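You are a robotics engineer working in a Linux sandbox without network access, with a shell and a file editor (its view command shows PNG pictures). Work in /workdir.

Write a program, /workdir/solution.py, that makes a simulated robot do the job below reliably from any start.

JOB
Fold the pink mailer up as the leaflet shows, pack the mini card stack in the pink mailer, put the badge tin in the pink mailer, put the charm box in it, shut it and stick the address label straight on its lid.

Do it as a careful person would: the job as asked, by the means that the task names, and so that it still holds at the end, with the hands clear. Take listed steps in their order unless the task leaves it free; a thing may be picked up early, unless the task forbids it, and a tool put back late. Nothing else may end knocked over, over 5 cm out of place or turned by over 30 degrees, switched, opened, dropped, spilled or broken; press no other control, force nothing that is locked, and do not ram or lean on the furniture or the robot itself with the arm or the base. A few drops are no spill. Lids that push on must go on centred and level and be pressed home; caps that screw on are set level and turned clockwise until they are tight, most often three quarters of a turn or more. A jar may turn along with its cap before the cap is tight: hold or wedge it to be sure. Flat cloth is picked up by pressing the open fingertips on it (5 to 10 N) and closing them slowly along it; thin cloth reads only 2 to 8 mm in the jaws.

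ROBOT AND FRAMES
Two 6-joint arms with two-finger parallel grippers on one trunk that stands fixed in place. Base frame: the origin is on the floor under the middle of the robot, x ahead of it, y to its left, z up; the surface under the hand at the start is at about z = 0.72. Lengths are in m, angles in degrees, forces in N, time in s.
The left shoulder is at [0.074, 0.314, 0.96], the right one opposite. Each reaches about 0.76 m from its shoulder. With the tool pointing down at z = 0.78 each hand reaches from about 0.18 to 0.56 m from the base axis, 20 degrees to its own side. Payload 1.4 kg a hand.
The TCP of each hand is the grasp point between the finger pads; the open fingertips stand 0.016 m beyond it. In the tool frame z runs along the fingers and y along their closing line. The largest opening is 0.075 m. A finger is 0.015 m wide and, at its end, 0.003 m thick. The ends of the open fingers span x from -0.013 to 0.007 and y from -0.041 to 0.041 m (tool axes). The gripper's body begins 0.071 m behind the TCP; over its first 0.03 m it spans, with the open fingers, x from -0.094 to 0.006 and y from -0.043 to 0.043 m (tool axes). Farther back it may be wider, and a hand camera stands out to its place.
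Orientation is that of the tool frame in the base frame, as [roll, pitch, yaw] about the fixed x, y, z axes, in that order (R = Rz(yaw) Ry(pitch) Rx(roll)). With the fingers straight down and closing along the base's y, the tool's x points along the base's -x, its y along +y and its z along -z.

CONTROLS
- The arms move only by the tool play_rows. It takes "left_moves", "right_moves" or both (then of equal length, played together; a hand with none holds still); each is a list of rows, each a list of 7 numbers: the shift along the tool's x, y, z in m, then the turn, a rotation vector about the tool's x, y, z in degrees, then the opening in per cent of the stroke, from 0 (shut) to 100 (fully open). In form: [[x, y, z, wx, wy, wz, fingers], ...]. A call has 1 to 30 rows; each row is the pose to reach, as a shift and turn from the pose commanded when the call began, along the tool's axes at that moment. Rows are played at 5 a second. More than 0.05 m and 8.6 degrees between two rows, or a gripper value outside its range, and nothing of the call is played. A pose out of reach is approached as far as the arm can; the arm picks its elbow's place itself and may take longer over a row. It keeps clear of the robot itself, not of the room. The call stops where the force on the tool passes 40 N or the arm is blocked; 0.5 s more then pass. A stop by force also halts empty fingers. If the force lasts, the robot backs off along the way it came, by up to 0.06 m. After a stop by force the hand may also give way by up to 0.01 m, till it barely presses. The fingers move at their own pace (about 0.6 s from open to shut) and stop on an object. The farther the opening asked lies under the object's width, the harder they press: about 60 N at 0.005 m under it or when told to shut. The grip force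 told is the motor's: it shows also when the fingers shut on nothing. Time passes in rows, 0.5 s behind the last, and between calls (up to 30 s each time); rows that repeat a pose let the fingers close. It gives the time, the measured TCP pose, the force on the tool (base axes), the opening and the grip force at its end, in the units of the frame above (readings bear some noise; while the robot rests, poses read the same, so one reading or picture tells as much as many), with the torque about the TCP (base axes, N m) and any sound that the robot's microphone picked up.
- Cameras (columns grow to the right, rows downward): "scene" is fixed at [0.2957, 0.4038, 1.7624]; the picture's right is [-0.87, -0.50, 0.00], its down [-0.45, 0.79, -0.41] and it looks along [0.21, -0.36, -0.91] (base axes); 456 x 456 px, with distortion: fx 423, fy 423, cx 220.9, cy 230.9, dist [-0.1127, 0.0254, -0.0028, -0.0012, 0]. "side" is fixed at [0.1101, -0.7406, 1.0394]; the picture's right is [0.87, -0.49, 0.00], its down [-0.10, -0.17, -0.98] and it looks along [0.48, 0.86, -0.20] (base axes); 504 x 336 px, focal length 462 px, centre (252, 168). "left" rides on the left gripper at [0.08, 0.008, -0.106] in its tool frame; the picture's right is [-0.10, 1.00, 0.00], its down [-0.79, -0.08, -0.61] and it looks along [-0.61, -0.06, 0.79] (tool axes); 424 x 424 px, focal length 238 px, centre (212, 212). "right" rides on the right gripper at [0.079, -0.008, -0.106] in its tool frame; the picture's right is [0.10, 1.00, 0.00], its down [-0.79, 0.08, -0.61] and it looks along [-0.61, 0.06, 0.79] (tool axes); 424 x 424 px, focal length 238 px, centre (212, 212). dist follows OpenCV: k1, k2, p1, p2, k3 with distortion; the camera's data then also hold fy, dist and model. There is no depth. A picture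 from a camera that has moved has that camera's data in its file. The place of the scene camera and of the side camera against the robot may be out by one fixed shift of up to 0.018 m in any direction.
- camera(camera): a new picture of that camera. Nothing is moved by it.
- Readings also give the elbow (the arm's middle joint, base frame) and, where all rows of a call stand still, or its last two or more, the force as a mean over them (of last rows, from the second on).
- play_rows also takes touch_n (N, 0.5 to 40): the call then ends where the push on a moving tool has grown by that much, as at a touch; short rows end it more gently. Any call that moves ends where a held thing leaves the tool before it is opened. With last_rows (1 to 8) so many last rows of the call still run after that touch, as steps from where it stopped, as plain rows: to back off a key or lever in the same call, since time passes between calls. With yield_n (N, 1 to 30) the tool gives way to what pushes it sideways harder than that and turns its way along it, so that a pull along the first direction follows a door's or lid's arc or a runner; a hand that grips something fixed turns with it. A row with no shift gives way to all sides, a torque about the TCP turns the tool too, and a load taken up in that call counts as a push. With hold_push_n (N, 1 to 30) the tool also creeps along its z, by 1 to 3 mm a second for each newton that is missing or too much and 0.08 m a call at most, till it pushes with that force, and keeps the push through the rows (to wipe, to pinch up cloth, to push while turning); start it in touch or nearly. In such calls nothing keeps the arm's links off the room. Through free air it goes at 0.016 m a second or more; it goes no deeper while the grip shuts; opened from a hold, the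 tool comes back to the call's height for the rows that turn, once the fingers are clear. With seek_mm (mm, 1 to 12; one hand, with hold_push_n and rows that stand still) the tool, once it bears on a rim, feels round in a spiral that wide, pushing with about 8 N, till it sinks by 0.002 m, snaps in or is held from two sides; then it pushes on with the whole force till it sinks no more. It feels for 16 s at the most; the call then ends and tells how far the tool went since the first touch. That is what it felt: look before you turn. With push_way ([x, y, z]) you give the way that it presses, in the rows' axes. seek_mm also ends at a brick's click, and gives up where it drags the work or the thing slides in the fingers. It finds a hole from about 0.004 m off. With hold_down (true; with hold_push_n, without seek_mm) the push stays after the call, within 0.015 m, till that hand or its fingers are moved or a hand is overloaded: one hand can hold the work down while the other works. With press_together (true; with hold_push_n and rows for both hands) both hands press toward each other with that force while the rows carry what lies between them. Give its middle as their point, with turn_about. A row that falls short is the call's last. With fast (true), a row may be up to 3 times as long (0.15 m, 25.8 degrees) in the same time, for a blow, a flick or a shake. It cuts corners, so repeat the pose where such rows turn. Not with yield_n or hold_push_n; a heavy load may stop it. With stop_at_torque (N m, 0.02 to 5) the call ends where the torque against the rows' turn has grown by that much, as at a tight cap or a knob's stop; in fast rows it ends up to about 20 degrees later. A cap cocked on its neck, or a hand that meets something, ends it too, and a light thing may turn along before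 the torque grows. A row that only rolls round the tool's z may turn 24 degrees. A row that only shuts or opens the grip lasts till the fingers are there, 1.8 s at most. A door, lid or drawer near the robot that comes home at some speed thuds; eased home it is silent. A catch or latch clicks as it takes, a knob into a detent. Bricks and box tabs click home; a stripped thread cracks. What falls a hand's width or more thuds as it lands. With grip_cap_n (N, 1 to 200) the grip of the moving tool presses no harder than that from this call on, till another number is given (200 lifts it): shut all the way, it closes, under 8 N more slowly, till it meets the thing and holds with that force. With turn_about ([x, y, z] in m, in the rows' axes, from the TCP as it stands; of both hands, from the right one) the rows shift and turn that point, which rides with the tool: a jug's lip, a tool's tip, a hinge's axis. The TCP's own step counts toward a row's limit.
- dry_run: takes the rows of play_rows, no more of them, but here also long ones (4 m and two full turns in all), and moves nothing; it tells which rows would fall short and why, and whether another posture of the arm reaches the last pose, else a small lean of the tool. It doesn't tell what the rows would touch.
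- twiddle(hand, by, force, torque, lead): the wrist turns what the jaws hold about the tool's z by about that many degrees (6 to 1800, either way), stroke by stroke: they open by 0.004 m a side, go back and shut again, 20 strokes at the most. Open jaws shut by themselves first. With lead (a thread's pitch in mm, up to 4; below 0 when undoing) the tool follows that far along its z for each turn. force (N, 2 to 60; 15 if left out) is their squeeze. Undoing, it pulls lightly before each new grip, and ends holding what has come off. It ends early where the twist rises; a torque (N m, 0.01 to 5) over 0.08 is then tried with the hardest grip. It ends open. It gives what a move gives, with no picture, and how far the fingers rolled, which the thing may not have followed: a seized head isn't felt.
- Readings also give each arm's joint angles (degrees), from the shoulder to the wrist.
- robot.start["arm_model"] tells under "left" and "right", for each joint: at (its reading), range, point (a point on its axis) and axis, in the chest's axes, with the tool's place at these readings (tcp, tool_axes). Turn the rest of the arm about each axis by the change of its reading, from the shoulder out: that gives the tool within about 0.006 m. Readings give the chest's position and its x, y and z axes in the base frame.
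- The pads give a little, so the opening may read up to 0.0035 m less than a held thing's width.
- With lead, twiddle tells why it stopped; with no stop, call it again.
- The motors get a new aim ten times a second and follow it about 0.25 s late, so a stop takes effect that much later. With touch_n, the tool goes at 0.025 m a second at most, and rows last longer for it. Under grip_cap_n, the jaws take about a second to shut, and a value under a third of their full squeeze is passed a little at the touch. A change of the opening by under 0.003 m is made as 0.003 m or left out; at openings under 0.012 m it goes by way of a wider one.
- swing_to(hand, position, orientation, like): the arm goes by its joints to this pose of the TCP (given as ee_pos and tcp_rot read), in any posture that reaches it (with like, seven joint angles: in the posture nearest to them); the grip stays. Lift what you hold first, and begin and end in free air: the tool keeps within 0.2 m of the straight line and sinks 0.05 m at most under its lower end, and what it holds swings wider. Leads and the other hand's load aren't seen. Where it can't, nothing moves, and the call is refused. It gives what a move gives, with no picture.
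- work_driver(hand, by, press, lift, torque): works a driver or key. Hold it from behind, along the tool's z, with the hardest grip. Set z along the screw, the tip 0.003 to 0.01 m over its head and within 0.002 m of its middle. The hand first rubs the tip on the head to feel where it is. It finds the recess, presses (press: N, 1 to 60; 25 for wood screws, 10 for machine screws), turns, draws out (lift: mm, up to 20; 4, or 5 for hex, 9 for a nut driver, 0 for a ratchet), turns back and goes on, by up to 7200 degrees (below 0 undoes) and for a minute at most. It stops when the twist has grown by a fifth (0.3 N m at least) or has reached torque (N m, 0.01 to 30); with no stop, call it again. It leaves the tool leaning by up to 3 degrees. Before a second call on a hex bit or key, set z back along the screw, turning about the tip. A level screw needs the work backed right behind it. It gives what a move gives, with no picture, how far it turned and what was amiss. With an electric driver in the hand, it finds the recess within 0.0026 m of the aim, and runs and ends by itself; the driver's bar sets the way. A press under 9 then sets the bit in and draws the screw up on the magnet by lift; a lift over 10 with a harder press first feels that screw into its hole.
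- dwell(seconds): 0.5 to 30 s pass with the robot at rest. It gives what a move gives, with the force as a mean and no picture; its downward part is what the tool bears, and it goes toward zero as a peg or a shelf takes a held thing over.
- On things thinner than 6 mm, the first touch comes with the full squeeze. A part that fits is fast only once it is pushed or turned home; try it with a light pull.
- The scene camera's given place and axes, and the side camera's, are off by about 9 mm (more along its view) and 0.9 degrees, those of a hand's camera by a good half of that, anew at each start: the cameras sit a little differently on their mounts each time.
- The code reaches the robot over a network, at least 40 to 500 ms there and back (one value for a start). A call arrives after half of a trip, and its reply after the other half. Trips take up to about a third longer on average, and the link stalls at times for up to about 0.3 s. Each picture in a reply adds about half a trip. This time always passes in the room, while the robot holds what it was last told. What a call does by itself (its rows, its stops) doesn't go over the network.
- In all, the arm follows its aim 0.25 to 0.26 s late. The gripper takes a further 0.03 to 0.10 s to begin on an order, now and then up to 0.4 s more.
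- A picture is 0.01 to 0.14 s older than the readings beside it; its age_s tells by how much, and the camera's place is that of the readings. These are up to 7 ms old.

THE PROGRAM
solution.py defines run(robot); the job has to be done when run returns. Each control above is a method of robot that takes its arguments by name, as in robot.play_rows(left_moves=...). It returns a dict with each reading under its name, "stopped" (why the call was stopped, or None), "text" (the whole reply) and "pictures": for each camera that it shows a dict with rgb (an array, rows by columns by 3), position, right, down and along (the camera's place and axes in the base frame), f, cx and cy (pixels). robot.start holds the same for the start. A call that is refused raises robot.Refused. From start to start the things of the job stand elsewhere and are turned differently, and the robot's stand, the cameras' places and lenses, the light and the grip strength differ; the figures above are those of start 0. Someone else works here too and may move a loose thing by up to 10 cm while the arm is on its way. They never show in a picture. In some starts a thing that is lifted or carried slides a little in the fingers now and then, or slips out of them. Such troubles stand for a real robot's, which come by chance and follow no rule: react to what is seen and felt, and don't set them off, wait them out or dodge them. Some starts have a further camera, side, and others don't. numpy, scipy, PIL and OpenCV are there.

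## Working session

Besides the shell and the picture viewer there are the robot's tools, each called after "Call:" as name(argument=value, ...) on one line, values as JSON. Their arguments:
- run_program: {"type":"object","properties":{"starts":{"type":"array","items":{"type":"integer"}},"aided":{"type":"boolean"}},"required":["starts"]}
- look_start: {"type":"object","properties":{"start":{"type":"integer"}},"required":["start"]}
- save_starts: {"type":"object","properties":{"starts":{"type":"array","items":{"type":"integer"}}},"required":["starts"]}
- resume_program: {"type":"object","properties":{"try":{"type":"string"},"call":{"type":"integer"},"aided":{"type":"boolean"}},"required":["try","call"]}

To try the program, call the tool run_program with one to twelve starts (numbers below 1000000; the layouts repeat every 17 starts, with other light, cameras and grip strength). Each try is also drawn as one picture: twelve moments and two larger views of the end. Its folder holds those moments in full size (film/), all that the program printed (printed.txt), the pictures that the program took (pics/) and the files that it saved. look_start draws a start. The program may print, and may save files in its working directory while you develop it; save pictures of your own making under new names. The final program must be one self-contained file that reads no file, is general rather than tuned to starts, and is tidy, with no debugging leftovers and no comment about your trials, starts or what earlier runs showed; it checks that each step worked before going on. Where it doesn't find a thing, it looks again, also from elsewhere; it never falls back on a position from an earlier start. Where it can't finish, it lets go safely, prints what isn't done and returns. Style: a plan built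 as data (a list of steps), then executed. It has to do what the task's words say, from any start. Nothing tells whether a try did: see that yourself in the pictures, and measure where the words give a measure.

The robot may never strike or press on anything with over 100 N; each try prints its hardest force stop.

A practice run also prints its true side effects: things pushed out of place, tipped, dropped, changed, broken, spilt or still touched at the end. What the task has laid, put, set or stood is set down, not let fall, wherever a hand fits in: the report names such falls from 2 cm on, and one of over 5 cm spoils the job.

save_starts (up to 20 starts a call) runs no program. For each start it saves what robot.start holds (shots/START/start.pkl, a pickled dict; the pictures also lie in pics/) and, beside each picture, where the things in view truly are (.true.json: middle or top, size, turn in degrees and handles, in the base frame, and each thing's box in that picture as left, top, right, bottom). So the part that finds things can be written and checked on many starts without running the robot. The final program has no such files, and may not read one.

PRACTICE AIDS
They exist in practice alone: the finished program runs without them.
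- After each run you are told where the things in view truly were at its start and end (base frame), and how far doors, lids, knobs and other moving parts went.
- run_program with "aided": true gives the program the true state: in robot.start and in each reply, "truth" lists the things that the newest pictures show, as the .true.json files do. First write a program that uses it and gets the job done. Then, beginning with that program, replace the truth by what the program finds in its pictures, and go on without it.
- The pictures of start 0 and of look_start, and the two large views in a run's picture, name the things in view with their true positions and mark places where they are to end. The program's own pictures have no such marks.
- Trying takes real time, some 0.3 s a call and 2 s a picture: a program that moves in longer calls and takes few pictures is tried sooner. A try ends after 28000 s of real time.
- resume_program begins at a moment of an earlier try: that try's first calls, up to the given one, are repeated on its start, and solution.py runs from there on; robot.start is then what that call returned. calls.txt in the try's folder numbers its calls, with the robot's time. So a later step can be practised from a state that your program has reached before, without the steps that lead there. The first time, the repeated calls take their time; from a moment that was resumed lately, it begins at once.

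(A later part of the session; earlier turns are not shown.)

```bash
cd /workdir; cat src/h_label.py src/k_plan.py src/c_cell.py; cat dev/lg.sh
```

```text
# ---------------------------------------------------------------- labelling

LABEL = "address label"
LABEL_GRIP = shift(14 - LABEL_LENGTH / 2)
BARE_LABEL = Thing([Face(("white", "paper"), *rim(oblong(LABEL_LENGTH, LABEL_WIDTH), 0))], (0, 0, 0), 0, None)


def examine(cell, side, name, distance=200):
    """Bring a hand's camera over a thing and find its place there."""
    for _ in range(3):
        expected, centre = cell.places[name], apply(cell.places[name], vec(0, 0, THINGS[name].size[2]))
        cell.travel(side, overlooking(cell, side, centre, (distance, distance + 40)), OPEN)
        spot(cell, side, name)
        if remoteness(expected, cell.places[name]) < 45:
            return
    raise Trouble(f"the {name} does not stay where it was seen")


def label_place(mailer):
    """Where the leaflet shows the label on the lid."""
    return mailer.frames()["lid"] @ shift(HALF_DEPTH, -19, -CARD / 2) @ turn(1, 180)


def labelling(cell):
    """Stages that take the label by the end that stands out from the feeder and draw it off, and stages that lay it on the lid."""
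    yaw, pitch, fin = grid(range(-40, 41, 10), range(25, 46, 5), (90, -90))
    grips = LABEL_GRIP @ turn(2, yaw) @ attitude(fin, 0, 90 - pitch) @ shift(*-FINGERTIP)
    cost, label = (yaw / 8) ** 2 + ((pitch - 30) / 8) ** 2, cell.places[LABEL] @ shift(z=FEEDER_TOP)
    lid = label_place(cell.mailer) @ turn(2, -0.13 * yaw)       # a label that is held askew turns as it is laid
    return ([Stage(label @ motion @ grips @ shift(z=-back), opening, cell.mailer, touches, cost)
             for motion, back, opening, touches in ((shift(z=5), 45, 36, ()), (shift(), 0, 36, (LABEL,)), (shift(), 0, 0, (LABEL,)),
                                                    (shift(-10, 0, 12), 0, 0, (LABEL,)), (shift(-15, 0, 70), 0, 0, ()))],
            [Stage(lid @ motion @ grips, opening, cell.mailer, ("lid", "tuck flap", "front wall"))
             for motion, opening in ((shift(5, 0, 75), 0), (shift(5, 0, 4), 0), (shift(5, 0, 7), 8), (shift(-13, 0, 8), 8), (shift(-17, 0, 45), 8))])


def dabbing(mailer, spots, force):
    """A stage in which the shut fingers press on the label at one of some spots, given in its frame."""
    attitudes = flat_pose(0, 0, heading_of(mailer.pose), 0) @ ATTITUDES[-ATTITUDES[:, 2, 2] > cos(50)]
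    down = np.concatenate([skimming(attitudes, apply(label_place(mailer), vec(*spot, 0))) for spot in spots])
    return Stage(down, 0, mailer, ("lid",), 8 * (1 + down[:, 2, 2]), wrench(-force * UP), ALONE)


def plan_labelling(cell, side):
    work = carrying(cell, side, *labelling(cell))
    pin = holding(cell, -side, dabbing(cell.mailer, [(24, 0)], 4), work.stages[1])
    return work._replace(effort=work.effort + cell.effort, pin=pin)


def watch(cell, side, label, pin):
    """A picture, from the free hand, of the lid and of the label that is held over it."""
    try:
        view = overlooking(cell, side, label[:3, 3] - 25 * UP, (210, 250), -label[:3, 2] - UP)
    except Trouble:
        view = standoff(cell.mailer, pin)
    cell.travel(side, view, OPEN)
    cell.arms[-side].burden = EMPTY
    return look(cell, side)


def lay_label(cell):
    """One hand draws the label off the feeder and holds its far end on the lid; the other pins that end while the first lets go."""
    side = arranged(cell, partial(plan_labelling, cell), (RIGHT, LEFT)).side
    arm = cell.arms[side]
    cell.park(-side)
    examine(cell, side, LABEL)
    work = plan_labelling(cell, side)
    take, lay = work.stages
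    cell.travel(side, take[0].poses, take[0].opening)
    cell.follow(side, take[1:2], pace=6)
    cell.move(side, Way(None, 0), rest=3, grip_cap_n=10)
    cell.follow(side, take[3:4], pace=3)
    cell.follow(side, take[4:], pace=8)
    cell.carried = side, [take[0], take[1], take[3], take[4]]
    gripped = inv(take[2].poses) @ cell.places[LABEL] @ shift(z=FEEDER_TOP) @ LABEL_GRIP
    pitch = np.degrees(np.arcsin(abs(gripped[2, 2])))
    nominal = gripped @ turn(1, pitch + 4) @ inv(LABEL_GRIP)
    arm.burden = np.r_[nominal[:3, 3], 44]
    cell.travel(side, lay[0].poses, pace=8)
    held = locate(watch(cell, -side, arm.pose @ nominal, work.pin), BARE_LABEL, arm.pose @ nominal, (25, 25, 30), 0.3)
    if held is None:
        raise Trouble("the label is not in the fingers")
    *lay, pin = following(cell, lay + [work.pin], work.mailer)
    lay = [stage._replace(poses=stage.poses @ nominal @ inv(held) @ arm.pose) for stage in lay]
    cell.travel(-side, standoff(cell.mailer, pin), 0)
    cell.move(side, Way(shift(z=50) @ lay[1].poses), pace=8)
    cell.follow(side, lay[1:2], pace=4)
    rows = cell.track(-side, [Way(shift(z=8) @ pin.poses)], 12)
    cell.play({-side: rows + cell.track(-side, [Way(pin.poses), Way(None, None, pin.force)], 4, rows)})
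    cell.carried = None
    cell.follow(side, lay[2:3], rest=2, grip_cap_n=200)
    cell.follow(side, lay[3:], pace=5)
    lift_off(cell, -side)


def dabbing_all(mailer):
    dabs = [dabbing(mailer, [spot], 4) for spot in ((0, 0), (-28, 0), (-28, 18), (28, 18), (28, -18), (-28, -18))]
    return [dabs[0]._replace(poses=shift(z=50) @ dabs[0].poses, force=FREE)] + [
        dab._replace(poses=shift(z=height) @ dab.poses, force=share * dab.force) for dab in dabs for height, share in ((14, 0), (4, 0), (0, 1), (14, 0))]


def press_label(cell):
    planned = arranged(cell, lambda side: plan_work(cell, side, dabbing_all(cell.mailer), 24), (LEFT, RIGHT))
    side, work = planned.side, begin(cell, planned)
    cell.follow(side, work, pace=6)
    lift_off(cell, side)
    if not is_labelled(cell):
        raise Trouble("the label is not seen straight on the lid")


def is_labelled(cell):
    """Whether the label is seen straight on the lid; if the scene camera does not show it, a hand's camera looks."""
    def shown(side):
        pose = locate(look(cell, side), BARE_LABEL, label_place(cell.mailer), (25, 25, 25), 0.3)
        return pose is not None and abs(heading_of(inv(label_place(cell.mailer)) @ pose)) < 12

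    with suppress(Trouble):
        cell.park_both()
        if shown(None):
            return True
        cell.travel(RIGHT, overlooking(cell, RIGHT, label_place(cell.mailer)[:3, 3], (220, 260)))
        return shown(RIGHT)
    return False
# ---------------------------------------------------------------- the plan

Step = namedtuple("Step", "name action arguments done doubts needs", defaults=((), None, (), ()))
ATTEMPTS, MOST_MISHAPS = 5, 16


def folded(hinge, least):
    return lambda cell: cell.mailer.angles[hinge] >= least


def folding(name, action, arguments, hinge, least, needs=()):
    """A step that is done when a hinge is folded far enough."""
    return Step(name, action, arguments, folded(hinge, least), [span(hinge, 0, least + (20 if hinge in ("front wall", "back wall") and least > 60 else 30))], needs)


def make_plan():
    """The job as a list of steps. After a mishap the steps that one `needs` are checked again, and repeated where they have come undone."""
    loosen_wing = folding("loosen the left wing", pry, ("left lid wing", (LEFT, RIGHT), (-58,), 17, 7, 13), "left lid wing", 14)
    raise_back = folding("raise the back wall", raise_back_wall, (LEFT,), "back wall", 40, [loosen_wing])
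    raise_front = folding("raise the front wall", swing_front_wall, (100, 4), "front wall", 38)
    ears = {side: [folding(f"fold the {SIDE[side]} {END[end]} ear in", fold_ear, (side, end), f"{SIDE[side]} {END[end]} ear", 72) for end in END]
            for side in SIDE}
    plan = [Step("find everything", find_everything),
            Step("slide the blank into reach", bring_to, (ASKEW,)),
            folding("loosen the front wall", pry, ("front wall", (RIGHT, LEFT), (-25, 25, -50, 50), 17, 13, 20, 35), "front wall", 14),
            loosen_wing,
            raise_back,
            folding("crease the back wall", carry_over, (BACK, 141, (3, 8, 12), 30), "back wall", 72, [raise_back]),
            raise_front,
            folding("crease the front wall", carry_over, (FRONT, 138, (3,), 15), "front wall", 68, [raise_front]),
            *ears[RIGHT],
            Step("turn the mailer square", bring_to, (SQUARE,)),
            *ears[LEFT]]
    for side, name in SIDE.items():
        rise = folding(f"raise the {name} outer wall", raise_side, (side,), f"{name} outer wall", 25, ears[side])
        plan += [rise, Step(f"roll the {name} inner wall in", roll_in, (side,), partial(doubled, side), walls_in_doubt(side), [*ears[side], rise])]
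    plan += [Step(f"pack the {name}", pack, (name,), lambda cell, name=name: name in cell.packed) for name in ITEMS]
    plan += [folding(f"fold the {name} wing in", fold_wing, (side,), f"{name} lid wing", 85) for side, name in SIDE.items()]
    crease = folding("crease the tuck flap", crease_tuck, (), "tuck flap", 40)
    return plan + [crease,
                   Step("shut the lid", shut_lid, (), is_shut, [LID_IN_DOUBT], [crease]),
                   Step("lay the label on the lid", lay_label, (), is_labelled),
                   Step("press the label on", press_label)]


def put_back(cell):
    """Set a thing that a hand still carries down where it took it."""
    side, (above, taken, *lifted) = cell.carried
    cell.carried = None
    cell.travel(side, lifted[-1].poses, pace=8)
    cell.move(side, *[Way(stage.poses) for stage in lifted[-2::-1] + [taken]], pace=5)
    cell.move(side, Way(None, above.opening), rest=2, grip_cap_n=200)
    cell.follow(side, [above])


def let_go(cell):
    """Free both hands without dropping anything, and take them out of the way."""
    carrier = cell.carried and cell.carried[0]
    for side, arm in sorted(cell.arms.items(), key=lambda pair: -pair[1].target[2, 3]):
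        at_mailer = side != carrier and cell.mailer and cell.mailer.distance(apply(arm.pose, FINGERTIP)) < 30
        if at_mailer or arm.target[2, 3] < TABLE + 60:
            with suppress(Trouble):
                lift_off(cell, side, side != carrier and arm.width > 1 and min(arm.width + 22, OPEN), 70)
    if carrier:
        with suppress(Trouble):
            put_back(cell)
    for side in (*SIDE, *SIDE):
        cell.arms[side].burden = EMPTY
        with suppress(Trouble):
            cell.park(side)


def take_stock(cell, step):
    """After a mishap, see how things stand."""
    if step.action is find_everything:
        return
    doubts = [paths for each in (*step.needs, step) for paths in each.doubts]
    with suppress(Trouble):
        look(cell, None, step.doubts, 30.0)
    with suppress(Trouble):
        review(cell, LEFT if cell.mailer.pose[1, 3] > 0 else RIGHT, *doubts)
    if step.action is pack:
        with suppress(Trouble):
            find_item(cell, *step.arguments)


def perform(cell, step):
    step.action(cell, *step.arguments)
    if step.done and not step.done(cell):
        raise Trouble("it has not come out as it should")


def execute(cell, plan):
    """Work through a plan; gives the steps that could not be done."""
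    todo, mishaps = list(plan), Counter()
    while todo:
        step = todo[0]
        cell.attempt = mishaps[step.name]
        try:
            perform(cell, step)
            todo.pop(0)
        except (Trouble, np.linalg.LinAlgError) as trouble:
            print(f"Trouble as I tried to {step.name}: {trouble}")
            mishaps[step.name] += 1
            let_go(cell)
            if mishaps[step.name] == ATTEMPTS or sum(mishaps.values()) == MOST_MISHAPS:
                break
            take_stock(cell, step)
            todo[:1] = [] if step.done and step.done(cell) else [need for need in step.needs if not (need.done and need.done(cell))] + [step]
    return todo


def run(robot):
    cell = Cell(robot)
    undone = execute(cell, make_plan())
    let_go(cell)
    print("Not done: " + ", ".join(dict.fromkeys(step.name for step in undone)) if undone else "The mailer is packed, shut and labelled.")
# ---------------------------------------------------------------- moving

Stage = namedtuple("Stage", "poses opening mailer touches cost force other", defaults=((), 0.0, FREE, None))
ALONE = ()
ATTITUDES = np.concatenate([attitude(*grid(range(0, 360, 20), np.arange(count) * 360 / count, [lean]))
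                            for lean, count in ((0, 1), (12, 6), (24, 12), (36, 16), (48, 18), (60, 22), (70, 24), (80, 24))])
UP = vec(0, 0, 1)
PARK = {s: shift(270, s * 520, 950) @ attitude(s * 20) for s in SIDE}


def pick(stage, index):
    """A stage reduced to some of its variants."""
    return stage._replace(**{field: np.asarray(getattr(stage, field))[index] for field, depth in (("poses", 2), ("cost", 0), ("force", 1))
                             if np.ndim(getattr(stage, field)) > depth})


def picks(stages, indices):
    return [pick(stage, index) for stage, index in zip(stages, indices)]


def ways_of(stages):
    return [Way(stage.poses, stage.opening, stage.force) for stage in stages]


def placed(attitudes, point, tool_point=FINGERTIP):
    """Tool poses with these attitudes that put a point of the tool at a point of the room."""
    poses = np.array(attitudes)
    poses[..., :3, 3] = point - poses[..., :3, :3] @ tool_point
    return poses


def apart(points, centres, radii):
    """How far each point lies from the nearest of some balls."""
    squares = (points ** 2).sum(-1)[..., None] + (centres ** 2).sum(-1) - 2 * points @ centres.T
    return (np.sqrt(np.abs(squares)) - radii).min(-1)


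def persist(move, meanwhile=lambda: None):
    """Take a move up again, a few times at most, when the robot ends it because the card leaves a finger."""
    for _ in range(3):
        with suppress(Slipped):
            return move()
        meanwhile()
    return move()


class Cell:
    """The robot and what is known of the things round it."""

    def __init__(self, robot):
        self.robot = robot
        self.arms = {side: Arm(side, robot.start) for side in SIDE}
        self.mailer = None
        self.station = None     # the place that suits the present work best
        self.locked = set()     # the hinges that cannot turn any more
        self.blocks = {}        # what the arms keep clear of
        self.places = {}        # where the other things were last seen
        self.packed = {}        # where the things lie in the mailer, in its frame
        self.carried = None     # the hand that carries a thing, and the stages in which it took it
        self.casts = {}         # each camera's colour cast
        self.scene_error = np.zeros(6)
        self.clicks = 0
        self.attempt = 0        # how often the present step has failed
        self.effort = 0.0       # what speaks against the move that was planned last
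        self.caution = 0.0      # added to the distance that the arms keep from the robot itself

    def call(self, control, **arguments):
        try:
            reply = getattr(self.robot, control)(**arguments)
        except self.robot.Refused as refusal:
            raise Trouble(f"the robot refused a call ({refusal})") from refusal
        if "time_s" in reply:
            for arm in self.arms.values():
                arm.read(reply)
        self.clicks += "click" in reply.get("text", "")
        return reply

    def lock(self, angles):
        self.mailer = self.mailer.folded(angles)
        self.locked |= set(angles)

    def wait(self, seconds):
        self.call("dwell", seconds=seconds)

    def anchor(self, side):
        """Make the commanded pose the one where the hand is, after a call that did not run to its end."""
        arm = self.arms[side]
        arm.command, arm.aim, arm.force, arm.drift = arm.reading, arm.joints, FREE, np.zeros(6)
        with suppress(Trouble):
            self.call("swing_to", hand=arm.name, position=(arm.command[:3, 3] / 1000).tolist(),
                      orientation=Rotation.from_matrix(arm.command[:3, :3]).as_euler("xyz", degrees=True).tolist())

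    def play(self, tracks, **options):
        """Play, for one hand or both, lists of (joint angles, opening, force)."""
        count = max(map(len, tracks.values()))
        limit = vec(49, 8.4) * (3 if options.get("fast") else 1)
        last = {side: self.arms[side].command for side in tracks}
        rows = []
        for i in range(count):
            steps, grips = {}, {}
            for side, track in tracks.items():
                joints, grips[side], force = track[min(i, len(track) - 1)]
                steps[side] = six_of(inv(last[side]) @ self.arms[side].compensated(joints, force))
            parts = int(max((np.linalg.norm(step.reshape(2, 3), axis=1) / limit).max() for step in steps.values())) + 1
            rows += [{side: (last[side] @ pose_of(steps[side] * (k + 1) / parts), grips[side]) for side in tracks} for k in range(parts)]
            last = {side: pose for side, (pose, _) in rows[-1].items()}
        for chunk in (rows[i:i + 30] for i in range(0, len(rows), 30)):
            moves = {}
            for side in tracks:
                arm = self.arms[side]
                moves[arm.name + "_moves"] = [[*(six_of(inv(arm.command) @ row[side][0]) / (1000, 1000, 1000, 1, 1, 1)).tolist(),
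                                               float(np.clip(row[side][1] * 100 / OPEN, 0, 100))] for row in chunk]
            reply = self.call("play_rows", **moves, **options)
            for side, (pose, grip) in chunk[-1].items():
                self.arms[side].command, self.arms[side].grip = pose, grip
            if reply["stopped"] or any("out of reach" in key for key in reply):
                for side in SIDE if reply["stopped"] else tracks:
                    self.anchor(side)
                if reply["stopped"]:
                    raise (Slipped if "left the tool" in reply["stopped"] else Trouble)(f"a move ended early ({reply['stopped']})")
                self.caution = min(self.caution + 10, 30)
                raise OutOfReach("a move fell short")

    def track(self, side, ways, pace, after=()):
        """Rows along straight lines through the ways, `pace` millimetres apart at most, from here or after other rows."""
        arm = self.arms[side]
        joints, grip, force = after[-1] if after else (arm.aim, arm.grip, arm.force)
        pose, rows = arm.true_links(joints)[-1], []
        for way in ways:
            goal = pose if way.pose is None else way.pose
            step = six_of(shift(*-FINGERTIP) @ inv(pose) @ goal @ shift(*FINGERTIP))
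            push = way.force - force
            count = int(max(np.linalg.norm(step[:3]) / pace, np.linalg.norm(step[3:]) / min(0.9 * pace, 24), np.linalg.norm(push[:3]) / 5) + 0.999) or 1
            new_grip = grip if way.grip is None else way.grip
            for share in np.arange(1, count + 1) / count:
                joints, room = arm.solve(pose @ about(FINGERTIP, pose_of(step * share)))
                if room < -3:
                    raise Trouble(f"the {arm.name} hand cannot reach along its way")
                rows.append((joints, new_grip if new_grip < grip else grip + (new_grip - grip) * share, force + push * share))
            pose, grip, force = goal, new_grip, force + push
        return rows

    def move(self, side, *ways, pace=10, rest=0, **options):
        rows = self.track(side, ways, pace)
        self.play({side: rows + rows[-1:] * rest}, **options)

    def margins(self, side, joints, stage, at_least=-np.inf):
        """By how much the arm keeps the distance that it should from each thing, for one posture or several."""
        arm, other = self.arms[side], self.arms[-side]
        centres, radii = arm.balls(arm.true_links(joints), stage.opening)
        aimed = arm.balls(arm.links(arm.strained(joints, stage.force)), stage.opening)[0]
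        gaps = {"table": (centres[..., 2] - TABLE, np.clip(0.2 * (BEHIND_TIP - 30), -6, 12)),
                "beam": (np.minimum(BEAM.distance(centres), BEAM.distance(aimed) - self.caution), 18)}
        gaps.update({name: (block.distance(centres), np.clip(BEHIND_TIP / 2, 8, 22))
                     for name, block in self.blocks.items() if name not in stage.touches})
        if stage.other is not ALONE:
            theirs, opening, force = stage.other or (other.aim, other.grip, other.force)
            gaps["other arm"] = (np.minimum(apart(centres, *other.balls(other.true_links(theirs), opening)),
                                            apart(aimed, *other.balls(other.links(other.strained(theirs, force)), opening))
                                            - self.caution), np.where(BEHIND_TIP < 200, 16, 26))
        if stage.mailer is not None:
            fingers = BEHIND_TIP < 75
            gap = np.empty(centres.shape[:-1])
            gap[..., fingers] = stage.mailer.distance(centres[..., fingers, :], stage.touches)
            gap[..., ~fingers] = stage.mailer.distance(centres[..., ~fingers, :])
            gaps["mailer"] = (gap + 7 * np.minimum(gap - radii, 0), np.clip(0.25 * (BEHIND_TIP - 14), -3, 14))
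        return {name: (gap - radii - np.maximum(wanted, at_least)).min(-1) * (2 if name in ("beam", "other arm") else 1)
                for name, (gap, wanted) in gaps.items()}

    def rate(self, side, stage):
        """Joint angles of a stage's poses, and what speaks against each of them (infinite where it is impossible)."""
        joints, room = self.arms[side].solve(stage.poses)
        cost = np.where(room > 1, stage.cost + np.maximum(9 - room, 0) ** 2 / 4, np.inf)
        possible = np.flatnonzero(np.isfinite(cost))
        for among in (possible[i:i + 150] for i in range(0, len(possible), 150)):
            some = pick(stage, among)
            short = np.maximum(-np.array(list(self.margins(side, joints[among], some).values())), 0)
            cost[among] += np.where(short.max(0) < 12, (short ** 2).sum(0) / 4, np.inf) + (self.arms[side].lag(joints[among], some.force) / 65) ** 4
        return joints, cost

    def rate_alike(self, side, stages):
        """Like `rate` for the last of some stages, but with the worst cost of the same variant in any of them."""
        solved = [self.arms[side].solve(stage.poses) for stage in stages]
        total = np.where(np.min([room for _, room in solved], axis=0) > 1, 0, np.inf)
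        for (before, _), (after, _) in zip(solved, solved[1:]):
            total[np.abs(after - before).max(1) > 100] = np.inf
        for stage in stages:
            among = np.flatnonzero(np.isfinite(total))
            if len(among):
                total[among] = np.maximum(total[among], self.rate(side, pick(stage, among))[1])
        return solved[-1][0], total

    def choose(self, side, stages):
        """Of several variants of a move, each given as one pose in every stage, the one that keeps clearest."""
        return picks(stages, self.thread(side, stages, len(stages) - 1))

    def thread(self, side, stages, alike=0):
        """Which pose to take from each stage, so that the arm keeps clear and moves least on the way through them.

        The first `alike` stages take the same variant as the one that follows them.
        """
        layers, total, before = [], np.zeros(1), None
        for stage in stages[alike:]:
            joints, cost = self.rate_alike(side, stages[:alike + 1]) if before is None else self.rate(side, stage)
            among = np.flatnonzero(np.isfinite(cost))
            if not len(among):
                raise Trouble(f"no clear way for the {SIDE[side]} hand")
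            joints = joints[among]
            step = np.zeros((len(among), 1))
            if before is not None:
                step = ((joints ** 2).sum(1)[:, None] + (before ** 2).sum(1) - 2 * joints @ before.T) / 250
            sums = np.where(step < 25, step + np.maximum(step - 3, 0) ** 2 / 2, np.inf) + total
            layers.append((among, sums.argmin(1)))
            total, before = sums.min(1) + cost[among], joints
            if not np.isfinite(total).any():
                raise Trouble(f"no smooth way for the {SIDE[side]} hand")
        index, chosen, self.effort = total.argmin(), [], total.min()
        for among, previous in layers[::-1]:
            chosen.insert(0, among[index])
            index = previous[index]
        return chosen[:1] * alike + chosen

    def follow(self, side, stages, **options):
        self.move(side, *ways_of(stages), **options)

    def insist(self, side, *ways, **options):
        """Go through ways in which the fingers may lose touch with the card; the other hand renews its hold when that stops the robot."""
        holder = self.arms[-side]
        hold = Way(holder.target, holder.grip, holder.force)
        for way in ways:
            persist(partial(self.move, side, way, **options), partial(self.move, -side, hold, pace=6))

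    def route(self, side, goal, opening):
        """Corners of a path, straight in the joints, that keeps clear of everything."""
        arm = self.arms[side]
        start = arm.aim

        def margins(joints):
            return np.min(list(self.margins(side, joints, Stage(None, opening, self.mailer), 14).values()), axis=0)

        def advance(a, b):
            """The share of the way from a to b that is clear; less room will do near the path's two ends."""
            shares = np.linspace(0, 1, int(np.abs(b - a).max() / 2.5) + 2)
            path = a + np.outer(shares, b - a)
            need = np.min([np.full(len(path), 4.0)] + [m - 2 + 0.4 * np.abs(path - end).max(1) for end, m in ends], axis=0)
            blocked = np.flatnonzero(margins(path) < need)
            return shares[max(blocked[0] - 2, 0)] if len(blocked) else 1.0

        def grow(tree, toward, most):
            branch = min(tree, key=lambda nodes: np.linalg.norm(nodes[-1] - toward))
            step = toward - branch[-1]
            step *= min(1, most / (np.linalg.norm(step) + 1e-6))
            share = advance(branch[-1], branch[-1] + step)
            if share:
                tree.append(branch + [branch[-1] + share * step])
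            return share

        ends = list(zip((start, goal), margins(np.array([start, goal]))))
        trees, random = ([[start]], [[goal]]), np.random.default_rng(0)
        anchors = np.array([start, goal, (start + goal) / 2, arm.solve(PARK[side])[0]])
        joined = grow(trees[0], goal, np.inf) == 1
        for i in range(1500):
            if joined:
                break
            sample = anchors[random.integers(4)] + random.normal(size=6) * random.uniform(5, 35) + vec(0, -12, 0, 0, 0, 0)
            if grow(trees[i % 2], np.clip(sample, JOINT_RANGE[0] + (5, 5, 10, 5, 15, 5), JOINT_RANGE[1] - (5, 5, 5, 5, 15, 5)), 40):
                joined = grow(trees[1 - i % 2], trees[i % 2][-1][-1], np.inf) == 1
        if not joined:
            raise Trouble(f"no free path for the {arm.name} hand")
        nodes = trees[0][-1] + trees[1][-1][-2::-1]
        corners = [nodes.pop(0)]
        while nodes:
            skipped = next((i for i in range(len(nodes) - 1, 0, -1) if advance(corners[-1], nodes[i]) == 1), 0)
            corners.append(nodes[skipped])
            nodes = nodes[skipped + 1:]
        return corners

    def travel(self, side, pose, grip=None, pace=12, tries=3):
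        """Go through free air to a pose."""
        arm = self.arms[side]
        grip = arm.grip if grip is None else grip
        corners = self.route(side, arm.solve(pose)[0], max(grip, arm.grip))
        rows = []
        for a, b in zip(corners, corners[1:]):
            count = int(np.linalg.norm((b - a) * (1.5, 1.5, 1.5, 1, 1, 0.8)) / pace) + 2
            shares = np.arange(1, count + 1) / count
            rows += [(a + (b - a) * share, grip, FREE) for share in 0.5 * shares + 0.25 * (1 - cos(180 * shares))]
        try:
            self.play({side: rows}, fast=True)
            if np.linalg.norm((arm.reading - arm.command)[:3, 3]) > 35:
                self.anchor(side)
                raise OutOfReach(f"the {arm.name} hand has not arrived")
        except OutOfReach:
            if tries == 1:
                raise
            self.travel(side, pose, grip, pace, tries - 1)

    def park(self, side):
        if np.abs(self.arms[side].target - PARK[side]).max() > 5:
            self.travel(side, PARK[side])

    def park_both(self):
        for side in SIDE:
            self.park(side)
#!/bin/bash
# lg.sh RUN START 'from' 'to' keep-angles [n]
awk -v a=">> $3" -v b=">> $4" 'index($0,a){f=1} f&&index($0,b){exit} f' /workdir/runs/$1_start$2/out.txt | grep -v "NO WAY" | python3 -c "
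import sys,re
keep=set('$5'.split('|'))
for l in sys.stdin:
    l=re.sub(r' ([a-z]{1,3})~?=[-0-9.]+(\([-0-9]+\))?',lambda m:m.group(0) if m.group(1) in keep else '',l.rstrip())
    l=re.sub(r' lag \[[^]]*\]','',l); l=re.sub(r'(\d)\.\d\b',r'\1',l) if l.startswith('#') else l; l=re.sub(r' +',' ',l).replace('. ',' ').replace('.]',']')
    print(l[:170])
" | head -${6:-60}
```

```bash
cd /workdir; sed -n 298,494p src/f_fold.py
```

```text
    mailer, poses = cell.mailer.folded({}, np.eye(4)), flat_pose(*np.moveaxis(places, -1, 0))
    corners = np.concatenate([apply(frame, np.c_[outline, np.zeros(len(outline))]) for name, frame in mailer.frames().items()
                              for ends in [PANELS[name].outline] for outline in (ends, (ends + np.roll(ends, 1, 0)) / 2)])
    corners = apply(poses, corners[np.unique((corners / 14).round(), axis=0, return_index=True)[1]])
    gaps = [(block.distance(corners).min(-1) - {"address label": 35, "mat": 3}.get(name, 15)) * (0.7 if name == "mat" else 1)
            for name, block in cell.blocks.items()]
    worked = np.array([mailer.point(name, 70, 0) for name in ("front wall", "left inner wall", "right inner wall")])
    gaps.append(apply(inv(cell.places["table's edge"]) @ poses, worked)[..., 0].min(-1) - 10)
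    return (np.minimum(gaps, 0) ** 2).sum(0) / 4


def sweeping(cell, start, goal):
    """The worst crowding on the straight way between places."""
    return crowding(cell, start + (goal - start) * np.linspace(0, 1, 6).reshape(-1, 1, 1)).max(0)


def waypoint(cell, goal):
    """The pose to make for next: the goal, or one on a way to it that keeps the mailer off the other things."""
    start, end = place_of(cell.mailer.pose), place_of(goal)
    places = np.vstack([end, np.stack(grid(range(325, 446, 30), range(-230, 71, 25), range(-20, 41, 10)), 1)])
    legs = np.linalg.norm((places - [[start], [end]]) * (1, 1, 3), axis=2)
    crowded = np.maximum(sweeping(cell, start, places), sweeping(cell, places, end)) - crowding(cell, np.array([start, end])).max()
    best = (legs.sum(0) + 2 * np.maximum(crowded - 15, 0) + 20 * (legs[1] > 0) + 1000 * (legs[0] < 35) * (legs[1] > 0)).argmin()
    return flat_pose(*places[best])


def good_places(cell, best):
    """Places that the mailer has room in, those first that are nearest to the best one and to where it is."""
    places = np.stack(grid(range(325, 446, 15), range(-230, 91, 20), range(-20, 41, 5)), 1)
    from_best, from_here = np.linalg.norm((places - [[place_of(best)], [place_of(cell.mailer.pose)]]) * (1, 1, 3), axis=2)
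    costs, chosen = (from_best / 25) ** 2 + from_here / 40 + crowding(cell, places), []
    for i in np.argsort(costs):
        if costs[i] < costs.min() + 45 and all(remoteness(pose, flat_pose(*places[i])) > 32 for pose in chosen):
            chosen.append(flat_pose(*places[i]))
    return chosen


def bring_to(cell, station):
    cell.station = station
    slide(cell, good_places(cell, station)[0])


def arranged(cell, planner, sides):
    """Some work, planned; if the arms cannot do it well where the mailer stands, it is first slid to where they can."""
    mailer, work = cell.mailer, easiest(planner, sides)
    best, least = None, work.effort - EASY if work else np.inf
    for pose in good_places(cell, cell.station)[:40] if least > HARD - EASY else ():
        cell.mailer = mailer.folded({}, pose)
        elsewhere = remoteness(mailer.pose, pose) > 22 and easiest(planner, sides)
        if elsewhere and elsewhere.effort < least:
            best, least = pose, elsewhere.effort
        if least < EASY:
            break
    cell.mailer = mailer
    if best is not None:
        slide(cell, best)
        work = easiest(planner, sides)
    if work is None:
        raise Trouble("the arms cannot get at the work")
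    return work


def eased(cell, work, hinge, seconds):
    """Keep a panel at the end of its way for a while; gives the stages that let it spring back, and where it will rest."""
    cell.wait(seconds)
    rest = settled(work[-1].mailer.angles[hinge], seconds + 2)
    back = [(stage, stage.mailer.angles[hinge]) for stage in work[-2::-1] if stage.mailer.angles[hinge] > rest - 14]
    return [stage._replace(force=stage.force * np.clip((angle - rest) / (angle - settled(angle)), 0, 1)) for stage, angle in back], rest


def prying(mailer, panel, alongs, pin, rock=32, dip=2):
    """Stages in which one finger pins the card behind a crease while the other grips the panel's edge and takes it up."""
    reach, start = PANELS[panel].outline[:, 0].max(), mailer.angles[panel]
    hinge = mailer.folded({panel: 0}).frames()[panel]
    fin, along, nod = grid((90, -90), alongs, range(-40, 41, 10))
    behind = min(OPEN - reach - 1, 16)

    def stage(tilt, gripped=False, height=0.0, force=pin, share=1.0):
        angle = start + max(tilt, 0) * (1 + behind / reach) * gripped
        width = reach * cos(angle - tilt) + behind * cos(tilt) - 3 if gripped else OPEN
        pivot = hinge @ shift(-behind, along, CARD / 2 + height)
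        poses = pivot @ turn(1, -tilt) @ shift(width / 2 + 3, 0, 6 * np.abs(sin(nod))) @ turn(0, nod) @ attitude(fin) @ shift(*-FINGERTIP)
        load = wrench(-force * UP, share * (pivot[:, :3, 3] - apply(poses, FINGERTIP)))
        return Stage(poses, reach * cos(start) - 7 if gripped else OPEN, mailer.folded({panel: angle}), (panel, PANELS[panel].parent),
                     np.abs(nod) / 30 + HARD * (panel == "front wall") * (nod != 0), load)

    return ([stage(-2, height=height, force=0) for height in (45, 18, 0)] + [stage(-2, share=0), stage(-dip, True, share=0.6)]
            + [stage(tilt, True) for tilt in (rock / 2, rock)] + [stage(rock), stage(rock / 2, height=25, force=0)])


def level(cell, side, stage):
    """Press both open fingertips down; tells how the planned poses must be moved to lie as the fingers found the work."""
    arm, correction = cell.arms[side], np.eye(4)
    ends = [fingertip(finger, stage.opening) for finger in (1, -1)]
    for _ in range(2):
        cell.move(side, Way(correction @ stage.poses, None, stage.force), pace=4)
        planned = apply(stage.poses, ends)
        rise = apply(arm.pose, ends)[:, 2] - planned[:, 2]
        line = planned[0] - planned[1]
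        tilt = unit(np.cross(line, UP)) * atan(rise[0] - rise[1], np.linalg.norm(line))
        correction = shift(z=rise.mean()) @ about(planned.mean(0), pose_of(np.r_[0, 0, 0, tilt]))
    return correction


def pry(cell, panel, sides, alongs, least, squeeze, pin, rock=34, pace=9, tries=6):
    """Pry a flat panel up, again and again, until it stays open by an angle."""
    alongs = [alongs[(cell.attempt - 1) % len(alongs)]] if cell.attempt else alongs
    side = arranged(cell, lambda side: plan_work(cell, side, prying(cell.mailer, panel, alongs, pin, rock), 8), sides).side
    cell.park(-side)
    variant = cell.thread(side, prying(cell.mailer, panel, alongs, pin, rock), 8)
    cell.travel(side, picks(prying(cell.mailer, panel, alongs, pin, rock), variant)[0].poses, OPEN)
    before, dip = 0, 2
    for attempt in range(tries + 1):
        cell.follow(side, picks(prying(cell.mailer, panel, alongs, pin, rock), variant)[1:2], pace=12)
        look(cell, side, [span(panel, 0, 35)] * (attempt > 0))
        stuck = attempt and cell.mailer.angles[panel] < before + 3
        if cell.mailer.angles[panel] >= least or attempt == tries or stuck and dip == 4:
            break
        if stuck:
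            pin, squeeze, dip = min(pin + 3, 22), min(squeeze + 3, 15), dip + 1
        before = cell.mailer.angles[panel]
        work = picks(prying(cell.mailer, panel, alongs, pin, rock, dip), variant)
        cell.follow(side, work[2:3], pace=5)
        correction = level(cell, side, work[3])
        work = [stage._replace(poses=correction @ stage.poses) for stage in work]
        cell.follow(side, work[3:4], pace=5)
        cell.move(side, Way(None, work[4].opening, work[4].force), pace=9, grip_cap_n=squeeze)
        cell.follow(side, work[5:7], pace=pace, fast=pace > 9, rest=1)
        cell.follow(side, work[7:8], pace=3, grip_cap_n=200)
        cell.follow(side, work[8:], pace=12)
    cell.follow(side, picks(prying(cell.mailer, panel, alongs, pin, rock), variant)[:1], pace=15)


def paging(mailer, side, top):
    """Stages that take the lid by a wing and turn it over like a page; the card may swivel in the fingers.

    On the way back the wing is bent outward, so that it will not stand in the side wall's way.
    """
    wall, wing = "back wall", f"{SIDE[side]} lid wing"
    tilt, bend, flip = grid(range(-50, 51, 10), range(0, 50, 8), (1, -1))
    start, ajar = mailer.angles[wall], mailer.angles[wing]

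    def stage(angle, opening=0.0, least=0.0):
        state = mailer.folded({wall: angle, "lid": 0, wing: least})
        poses = gripping(state.frames()["lid"] @ PANELS[wing].hinge @ turn(1, -bend - least), 28, -side * 52, side * tilt, flip)
        return Stage(poses, opening, state, (wing, "lid"), (bend / (4 if least else 25)) ** 2 + (tilt / 50) ** 2)

    taken = stage(start, 24)._replace(mailer=mailer)
    entry = placed(taken.poses, mailer.point(wing, 60, -side * 56) + vec(0, 0, max(20 - ajar, 0) / 3))
    return ([taken._replace(poses=shift(z=30) @ entry, touches=()), taken._replace(poses=entry), taken]
            + [stage(angle, 0, np.interp(angle, (96, top), (0, -30))) for angle in np.linspace(start, top, 13)]
            + [stage(angle, 0, outward) for angle, outward in ((106, -22.5), (86, -15), (66, -6))])


def raise_back_wall(cell, side, top=128):
    wall, spots = "back wall", [(x, -side * 55) for x in (-38, -26)]
    work = begin(cell, arranged(cell, lambda side: plan_work(cell, side, paging(cell.mailer, side, top), 3, pinning_base(cell.mailer, spots, 22)), [side]))
    cell.follow(side, work[:3], pace=7)
    cell.move(side, Way(None, 0), rest=1, grip_cap_n=200)
    cell.follow(side, work[3:9], pace=14)
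    cell.follow(side, work[9:16], pace=12)
    cell.wait(15)
    cell.follow(side, work[16:], pace=12)
    cell.mailer = work[-1].mailer
    lift_off(cell, side, 50)
    lift_off(cell, -side)
    review(cell, side, span(wall, 0, 90), span("tuck flap", -35, 0))


def swinging(mailer, top):
    """Stages in which the fingers grip the front wall from its top edge and swing it up, pressing the mailer down by it."""
    wall, rest = "front wall", mailer.angles["front wall"]
    along, tilt, flip = grid((-68, -50, -32, 32, 50, 68), range(-70, 71, 10), (1, -1))
    start = max(rest, 36)

    def stage(angle, opening=0.0, force=4.0):
        state = mailer.folded({wall: angle})
        poses = gripping(state.frames()[wall], 44, along, tilt, flip)
        return Stage(poses, opening, state, (wall, "left front ear", "right front ear"), (tilt / 60) ** 2 + (along / 60) ** 2, wrench(-force * UP))

    around = stage(start, 30 + 1.1 * (start - rest), 0)._replace(mailer=mailer)
    return [around._replace(poses=around.poses @ shift(z=-55)), around] + [stage(angle) for angle in np.linspace(start, top, 9)]


def swing_front_wall(cell, top=105, seconds=6):
    planned = arranged(cell, lambda side: plan_work(cell, side, swinging(cell.mailer, top), 10), (RIGHT, LEFT))
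    side, work = planned.side, begin(cell, planned)
    cell.follow(side, work[:2], pace=6)
    cell.move(side, Way(None, 0), rest=1, grip_cap_n=200)
    cell.follow(side, work[2:], pace=9)
    back, rest = eased(cell, work[2:], "front wall", seconds)
    cell.follow(side, back, pace=12)
    cell.mailer = cell.mailer.folded({"front wall": rest})
    lift_off(cell, side, 34)
    review(cell, side, span("front wall", 0, 90))
```

```bash
cd /workdir; cat src/g_pack.py
```

```text
# ---------------------------------------------------------------- packing

SLACK = 7.0


def carrying(cell, side, *legs):
    """Work of several legs, with free travel between them, in which a hand keeps the same grip on a thing."""
    legs = [[stage._replace(other=ALONE) for stage in leg] for leg in legs]
    cost = sum(cell.rate_alike(side, leg)[1] for leg in legs)
    if not np.isfinite(cost).any():
        raise Trouble(f"no clear way for the {SIDE[side]} hand")
    return Work(cost.min(), side, [[pick(stage, cost.argmin()) for stage in leg] for leg in legs], None, cell.mailer)


def in_mailer(cell, point):
    return (np.abs(apply(inv(cell.mailer.pose), point)[:2]) < (HALF_DEPTH, WING_HINGE)).all()


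def pile(cell):
    """The pose of an item set on what lies in the middle of the mailer already, in the mailer's frame."""
    tops = [pose[2, 3] + MAT_TOP + ITEM_HEIGHT for pose in cell.packed.values() if np.linalg.norm(pose[:2, 3]) < 60]
    return flat_pose(7, 0, 90, max(tops + [CARD]) - MAT_TOP)


def fetching(cell, name, lengthwise):
    """Stages that take an item by two sides, and stages that set it on the pile in the mailer, leaning away from the lid."""
    width, disc = THINGS[name].size[0 if lengthwise else 1], not THINGS[name].ranges[2]
    yaw, nod, cant, fin = grid(range(90 * lengthwise, 360, 30 if disc else 180), range(0, 64, 7), range(-12, 13, 3), (90, -90))
    opening, cost = min(width + 20, OPEN), ((nod - 14) / 14) ** 2 + (cant / 2.5) ** 2 + 8 * lengthwise
    take = skimming(turn(0, cant) @ attitude(0, 0, nod), (MAT_TOP + 3) * UP, 0, opening)
    take = cell.places[name] @ turn(2, yaw) @ shift(z=-0.4 * np.abs(cant)) @ take
    lay = skimming(turn(1, -7) @ attitude(fin, fin, np.minimum(nod, 42)), (MAT_TOP + 5) * UP, 0, width)
    lay = cell.mailer.pose @ shift(*pile(cell)[:3, 3]) @ lay
    over = shift(z=WALL_HEIGHT + 22 - MAT_TOP - pile(cell)[2, 3] + np.maximum(nod - 42, 0)) @ shift(*-6 * cell.mailer.pose[:3, 0]) @ lay
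    yielding = cell.mailer.folded({"front wall": 84, "lid": min(cell.mailer.angles["lid"], 0) - 5, "tuck flap": min(cell.mailer.angles["tuck flap"], 0) - 10})
    return ([Stage(shift(z=height) @ take @ shift(z=-back), opening, cell.mailer, (name, "mat"), cost)
             for height, back in ((15, 40), (0, 0), (12, 0), (30, 55))],
            [Stage(poses, width + SLACK, yielding, ("front wall", "back wall", "lid", "base"))
             for poses in (shift(*-25 * cell.mailer.pose[:3, 0] + 10 * UP) @ over, over, lay)])


def plan_packing(cell, side, name):
    length, width = THINGS[name].size[:2]
    work = easiest(lambda lengthwise: carrying(cell, side, *fetching(cell, name, lengthwise)), (False, True)[:1 + (width < length < OPEN - 10)])
    if work is None:
        raise Trouble(f"the {SIDE[side]} hand cannot get at the {name}")
    return work


def spot(cell, side, name):
    """Find a thing anew: with a hand's camera or, failing that, with the scene camera and the arms out of the way."""
    pose = locate(photograph(cell, side), THINGS[name], cell.places[name], (120, 120, THINGS[name].ranges[2]))
    if pose is None:
        seek(cell, [name])
    else:
        note_place(cell, name, pose)


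def approach(cell, side, name):
    """Bring a hand over an item, going by its own camera; gives the stages that take it and those that lay it down."""
    for _ in range(4):
        expected, (take, lay) = cell.places[name], plan_packing(cell, side, name).stages
        cell.travel(side, take[0].poses, take[0].opening)
        spot(cell, side, name)
        if remoteness(expected, cell.places[name]) < 25:
            if not np.allclose(cell.arms[side].target, take[0].poses, atol=3):
                cell.travel(side, take[0].poses, take[0].opening)
            return [stage._replace(poses=cell.places[name] @ inv(expected) @ stage.poses) for stage in take], lay
    raise Trouble(f"the {name} does not stay where it was seen")


def pack(cell, name):
    side = arranged(cell, lambda side: plan_packing(cell, side, name), (LEFT, RIGHT)).side
    cell.park(-side)
    take, lay = approach(cell, side, name)
    arm, planned = cell.arms[side], lay[0].mailer

    def check_grip():
        if abs(arm.width + SLACK - lay[0].opening) > 6:
            raise Trouble(f"the {name} is not in the fingers")

    def height():
        return (arm.pose - lay[2].poses)[2, 3]

    rows = cell.track(side, [Way(shift(z=8) @ take[1].poses @ shift(z=-16))], 10)
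    cell.play({side: rows + cell.track(side, ways_of(take[1:2]), 4, rows)})
    cell.move(side, Way(None, 0), rest=6, grip_cap_n=18)
    check_grip()
    cell.move(side, *[Way(stage.poses) for stage in take[2:]], pace=12)
    cell.blocks.pop(name)
    cell.carried = side, take
    arm.burden = np.r_[FINGERTIP - (0, 0, 6), THINGS[name].size[0] / 2]
    cell.travel(side, lay[0].poses, pace=9)
    check_grip()
    look(cell, side)
    lay = following(cell, lay, planned)
    rows = cell.track(side, [Way(lay[1].poses), Way(shift(z=12) @ lay[2].poses)], 8)
    cell.play({side: rows + cell.track(side, [Way(lay[2].poses)], 4, rows)})
    if height() > 6:
        cell.move(side, Way(None, None, wrench(-3 * UP)), rest=2)
    if height() > 18:
        raise Trouble(f"the {name} does not go down into the mailer")
    check_grip()
    cell.move(side, Way(None, lay[0].opening), rest=2, grip_cap_n=200)
    arm.burden, cell.carried = EMPTY, None
    cell.follow(side, lay[1::-1], pace=10)
    cell.move(side, Way(None, OPEN))
    pose = locate(photograph(cell, side), THINGS[name], cell.mailer.pose @ pile(cell), (50, 70, THINGS[name].ranges[2]), 0.2)
    if pose is None or not in_mailer(cell, pose[:3, 3]):
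        raise Trouble(f"the {name} is not seen in the mailer")
    cell.packed[name] = inv(cell.mailer.pose) @ pose


def find_item(cell, name):
    """Find an item after a mishap: it may lie in the mailer already."""
    cell.park_both()
    pose = locate(photograph(cell), THINGS[name], cell.mailer.pose @ pile(cell), (40, 70, THINGS[name].ranges[2]), 0.33)
    if pose is not None and in_mailer(cell, pose[:3, 3]):
        cell.packed[name] = inv(cell.mailer.pose) @ pose
        cell.blocks.pop(name, None)
    else:
        seek(cell, [name])


# ---------------------------------------------------------------- shutting

def gripping_lid(mailer, side):
    """A stage in which the fingers reach down over the tuck flap and grip the lid."""
    along, tilt, flip = grid(side * vec(0, 25, 50), range(-24, 25, 8), (1, -1))
    return Stage(gripping(mailer.frames()["lid"], LID_DEPTH - 9, along, tilt, flip), 40, mailer, ("lid", "tuck flap"),
                 (tilt / 16) ** 2 + (along / 25) ** 2, FREE, ALONE)


def follow_braced(cell, side, stages, pace, gripped=True):
    """Follow stages while the other hand, which grips the work or stands behind it, pushes back as hard."""
    arm, other = cell.arms[side], cell.arms[-side]
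    rows = cell.track(side, ways_of(stages), pace)
    levers = apply(arm.true_links(np.array([joints for joints, _, _ in rows]))[-1], FINGERTIP) - apply(other.target, FINGERTIP)
    back = cell.mailer.pose[:3, 0]
    cell.play({side: rows, -side: [(other.aim, other.grip, wrench(-force[:3], lever) if gripped else wrench(-back * max(force[:3] @ back, 0)))
                                   for (_, _, force), lever in zip(rows, levers)]})


def fold_wing(cell, side, top=172, seconds=10):
    wing = f"{SIDE[side]} lid wing"
    work = begin(cell, arranged(cell, lambda side: plan_work(cell, side, turning_in(cell.mailer, side, wing, (38, -side * 52), top), 2,
                                                             gripping_lid(cell.mailer, -side)), [side]))
    cell.follow(side, work[:2], pace=9)
    follow_braced(cell, side, work[2:] + [work[-1]._replace(force=1.3 * work[-1].force)], 9)
    back, rest = eased(cell, work, wing, seconds)
    follow_braced(cell, side, back, 12)
    cell.mailer = cell.mailer.folded({wing: rest})
    lift_off(cell, side)
    lift_off(cell, -side, 40, 85)
    review(cell, side, span(wing, 0, 120), at=(30, side * 50, 110))


def creasing(mailer, side, top):
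    """Stages in which the fingers grip the tuck flap from its side and turn it down, leaning the lid back."""
    flap = "tuck flap"
    out, tilt, flip = grid((24, 34), range(20, 111, 10), (1, -1))

    def stage(angle, opening=0.0):
        state = mailer.folded({flap: angle, "lid": mailer.angles["lid"] - 22 * angle / top})
        return Stage(gripping(state.frames()[flap], out, side * 58, side * tilt, flip), opening, state, (flap, f"{SIDE[side]} lid wing"),
                     ((tilt - 60) / 40) ** 2)

    around = stage(mailer.angles[flap], 34)
    return [around._replace(poses=around.poses @ shift(z=-55)), around] + [stage(angle) for angle in np.linspace(mailer.angles[flap], top, 9)]


def crease_tuck(cell, top=110, seconds=6):
    planned = arranged(cell, lambda side: plan_work(cell, side, creasing(cell.mailer, side, top), 10, gripping_front(cell.mailer, side, 6)), (RIGHT, LEFT))
    side, work = planned.side, begin(cell, planned)
    cell.follow(side, work[:2], pace=7)
    cell.move(side, Way(None, 0), rest=1, grip_cap_n=200)
    cell.follow(side, work[2:], pace=9)
    back, rest = eased(cell, work[2:], "tuck flap", seconds)
    cell.follow(side, back[:-1], pace=12)
    cell.mailer = cell.mailer.folded({"tuck flap": rest})
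    lift_off(cell, side, 34)
    lift_off(cell, -side, 34)
    review(cell, side, span("lid", -20, 20), span("tuck flap", 0, 90))


def shutting(mailer, side):
    """Stages that pinch the tuck flap toward the lid, swing both down until the flap is behind the front wall, and press the lid home."""
    flap, nods = "tuck flap", range(-45, 46, 5)
    ajar, bent, along = mailer.angles["lid"], mailer.angles[flap], side * 10

    def pinch(lid, tuck, out, slack, wall=90):
        lid, tuck = max(lid, ajar), max(tuck, bent)
        state, lean = mailer.folded({"back wall": wall, "lid": lid, flap: tuck}), np.clip(lid - 22, 0, 34)
        frames, point = state.frames(), state.point(flap, out, along, -CARD / 2)
        width = (apply(inv(frames["lid"]), point)[2] + CARD / 2) / cos(lid - lean)
        stage = straddling(state, point, 180, -lean, min(width + slack, OPEN), (flap, "lid", "front wall"), nods)
        across = resistance(flap, tuck, bent) / out
        moment = resistance("lid", lid, ajar) - across * (out + LID_DEPTH * cos(tuck))
        if slack < 0:
            drive = frames["lid"][:3, 2] * moment / (LID_DEPTH + out * cos(tuck) - width * sin(lid - lean))
        else:
            drive = frames[flap][:3, 0] * moment / LID_DEPTH / sin(tuck)
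        return stage._replace(force=wrench(across * frames[flap][:3, 2] + drive))

    def press(lid, tuck, lean, opening, force):
        state = mailer.folded({"back wall": 90, "lid": lid, flap: tuck})
        stage = straddling(state, state.point("lid", LID_DEPTH - 36, along, -CARD / 2), 180, -lean, opening, (flap, "lid", "front wall"), nods, -1)
        return stage._replace(force=wrench(force * state.frames()["lid"][:3, 2]))

    stages = [pinch(*values) for values in ((ajar, bent, 28, OPEN, mailer.angles["back wall"]), (ajar + 4, bent + 12, 32, OPEN), (ajar + 7, 86, 34, OPEN),
                                            (ajar + 11, 108, 35, OPEN), (16, 114, 37, 6), (28, 116, 37, -2), (40, 116, 37, -5), (50, 116, 37, -5),
                                            (58, 116, 37, -5), (66, 112, 37, -4))]
    stages += [press(*values) for values in ((74, 100, 26, 45, 2), (80, 95, 16, 56, 2.5), (86, 92, 8, 70, 3), (91, 90, 5, OPEN, 4), (92, 90, 5, OPEN, 8))]
    clear = shift(*-14 * mailer.frames()[flap][:3, 2]) @ stages[0].poses
    return [Stage(shift(z=height) @ clear, OPEN, mailer, (flap,)) for height in (40, 0)] + stages


def backing(mailer, side):
    """A stage in which the shut fingers stand behind the middle of the back wall."""
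    stages = [pushing(mailer, side, "back wall", (out, side * along), mailer.angles["back wall"]) for out, along in ((46, 8), (50, 26))]
    return stages[0]._replace(poses=np.concatenate([stage.poses for stage in stages]), cost=np.r_[stages[0].cost, stages[1].cost + 10], other=ALONE)


SHUT = {"back wall": 91, "lid": 91, "tuck flap": 88}
LID_IN_DOUBT = [{"lid": 90, "tuck flap": 90}] + [{"lid": lid, "tuck flap": tuck} for lid in range(-8, 90, 4) for tuck in range(40, 111, 20)]


def plan_shutting(cell, side):
    """As a shut mailer cannot be moved any more, the work on its label counts as well."""
    work = plan_work(cell, side, shutting(cell.mailer, side), 16, backing(cell.mailer, -side))
    cell.mailer = work.mailer.folded(SHUT)
    later = easiest(partial(plan_labelling, cell), (RIGHT, LEFT))
    cell.mailer = work.mailer
    return work._replace(effort=max(work.effort, later.effort if later else 2 * HARD))


def back_out(cell, side, stages):
    """Take the fingers back through the stages that they came by, so that the half-shut lid does not catch on them."""
    for stage in stages[::-1]:
        with suppress(Trouble):
            cell.follow(side, [stage._replace(force=FREE)], pace=8)
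    cell.mailer = cell.mailer.folded({hinge: max(settled(max(stage.mailer.angles[hinge] for stage in stages), 10), stages[0].mailer.angles[hinge])
                                      for hinge in ("lid", "tuck flap")})


def shut_lid(cell):
    planned = arranged(cell, partial(plan_shutting, cell), (RIGHT, LEFT))
    side, work = planned.side, begin(cell, planned)
    for count, stage in enumerate(work):
        try:
            persist(partial(follow_braced, cell, side, [stage], 7, gripped=False))
        except Trouble:
            back_out(cell, side, work[:max(count, 1)])
            raise
        cell.mailer = stage.mailer
    cell.wait(2)
    lift_off(cell, -side)
    lift_off(cell, side)
    review(cell, side, LID_IN_DOUBT)
    if is_shut(cell):
        cell.lock({**SHUT, **{f"{name} lid wing": 100 for name in SIDE.values()}})


def is_shut(cell):
    return cell.mailer.angles["lid"] > 76
```

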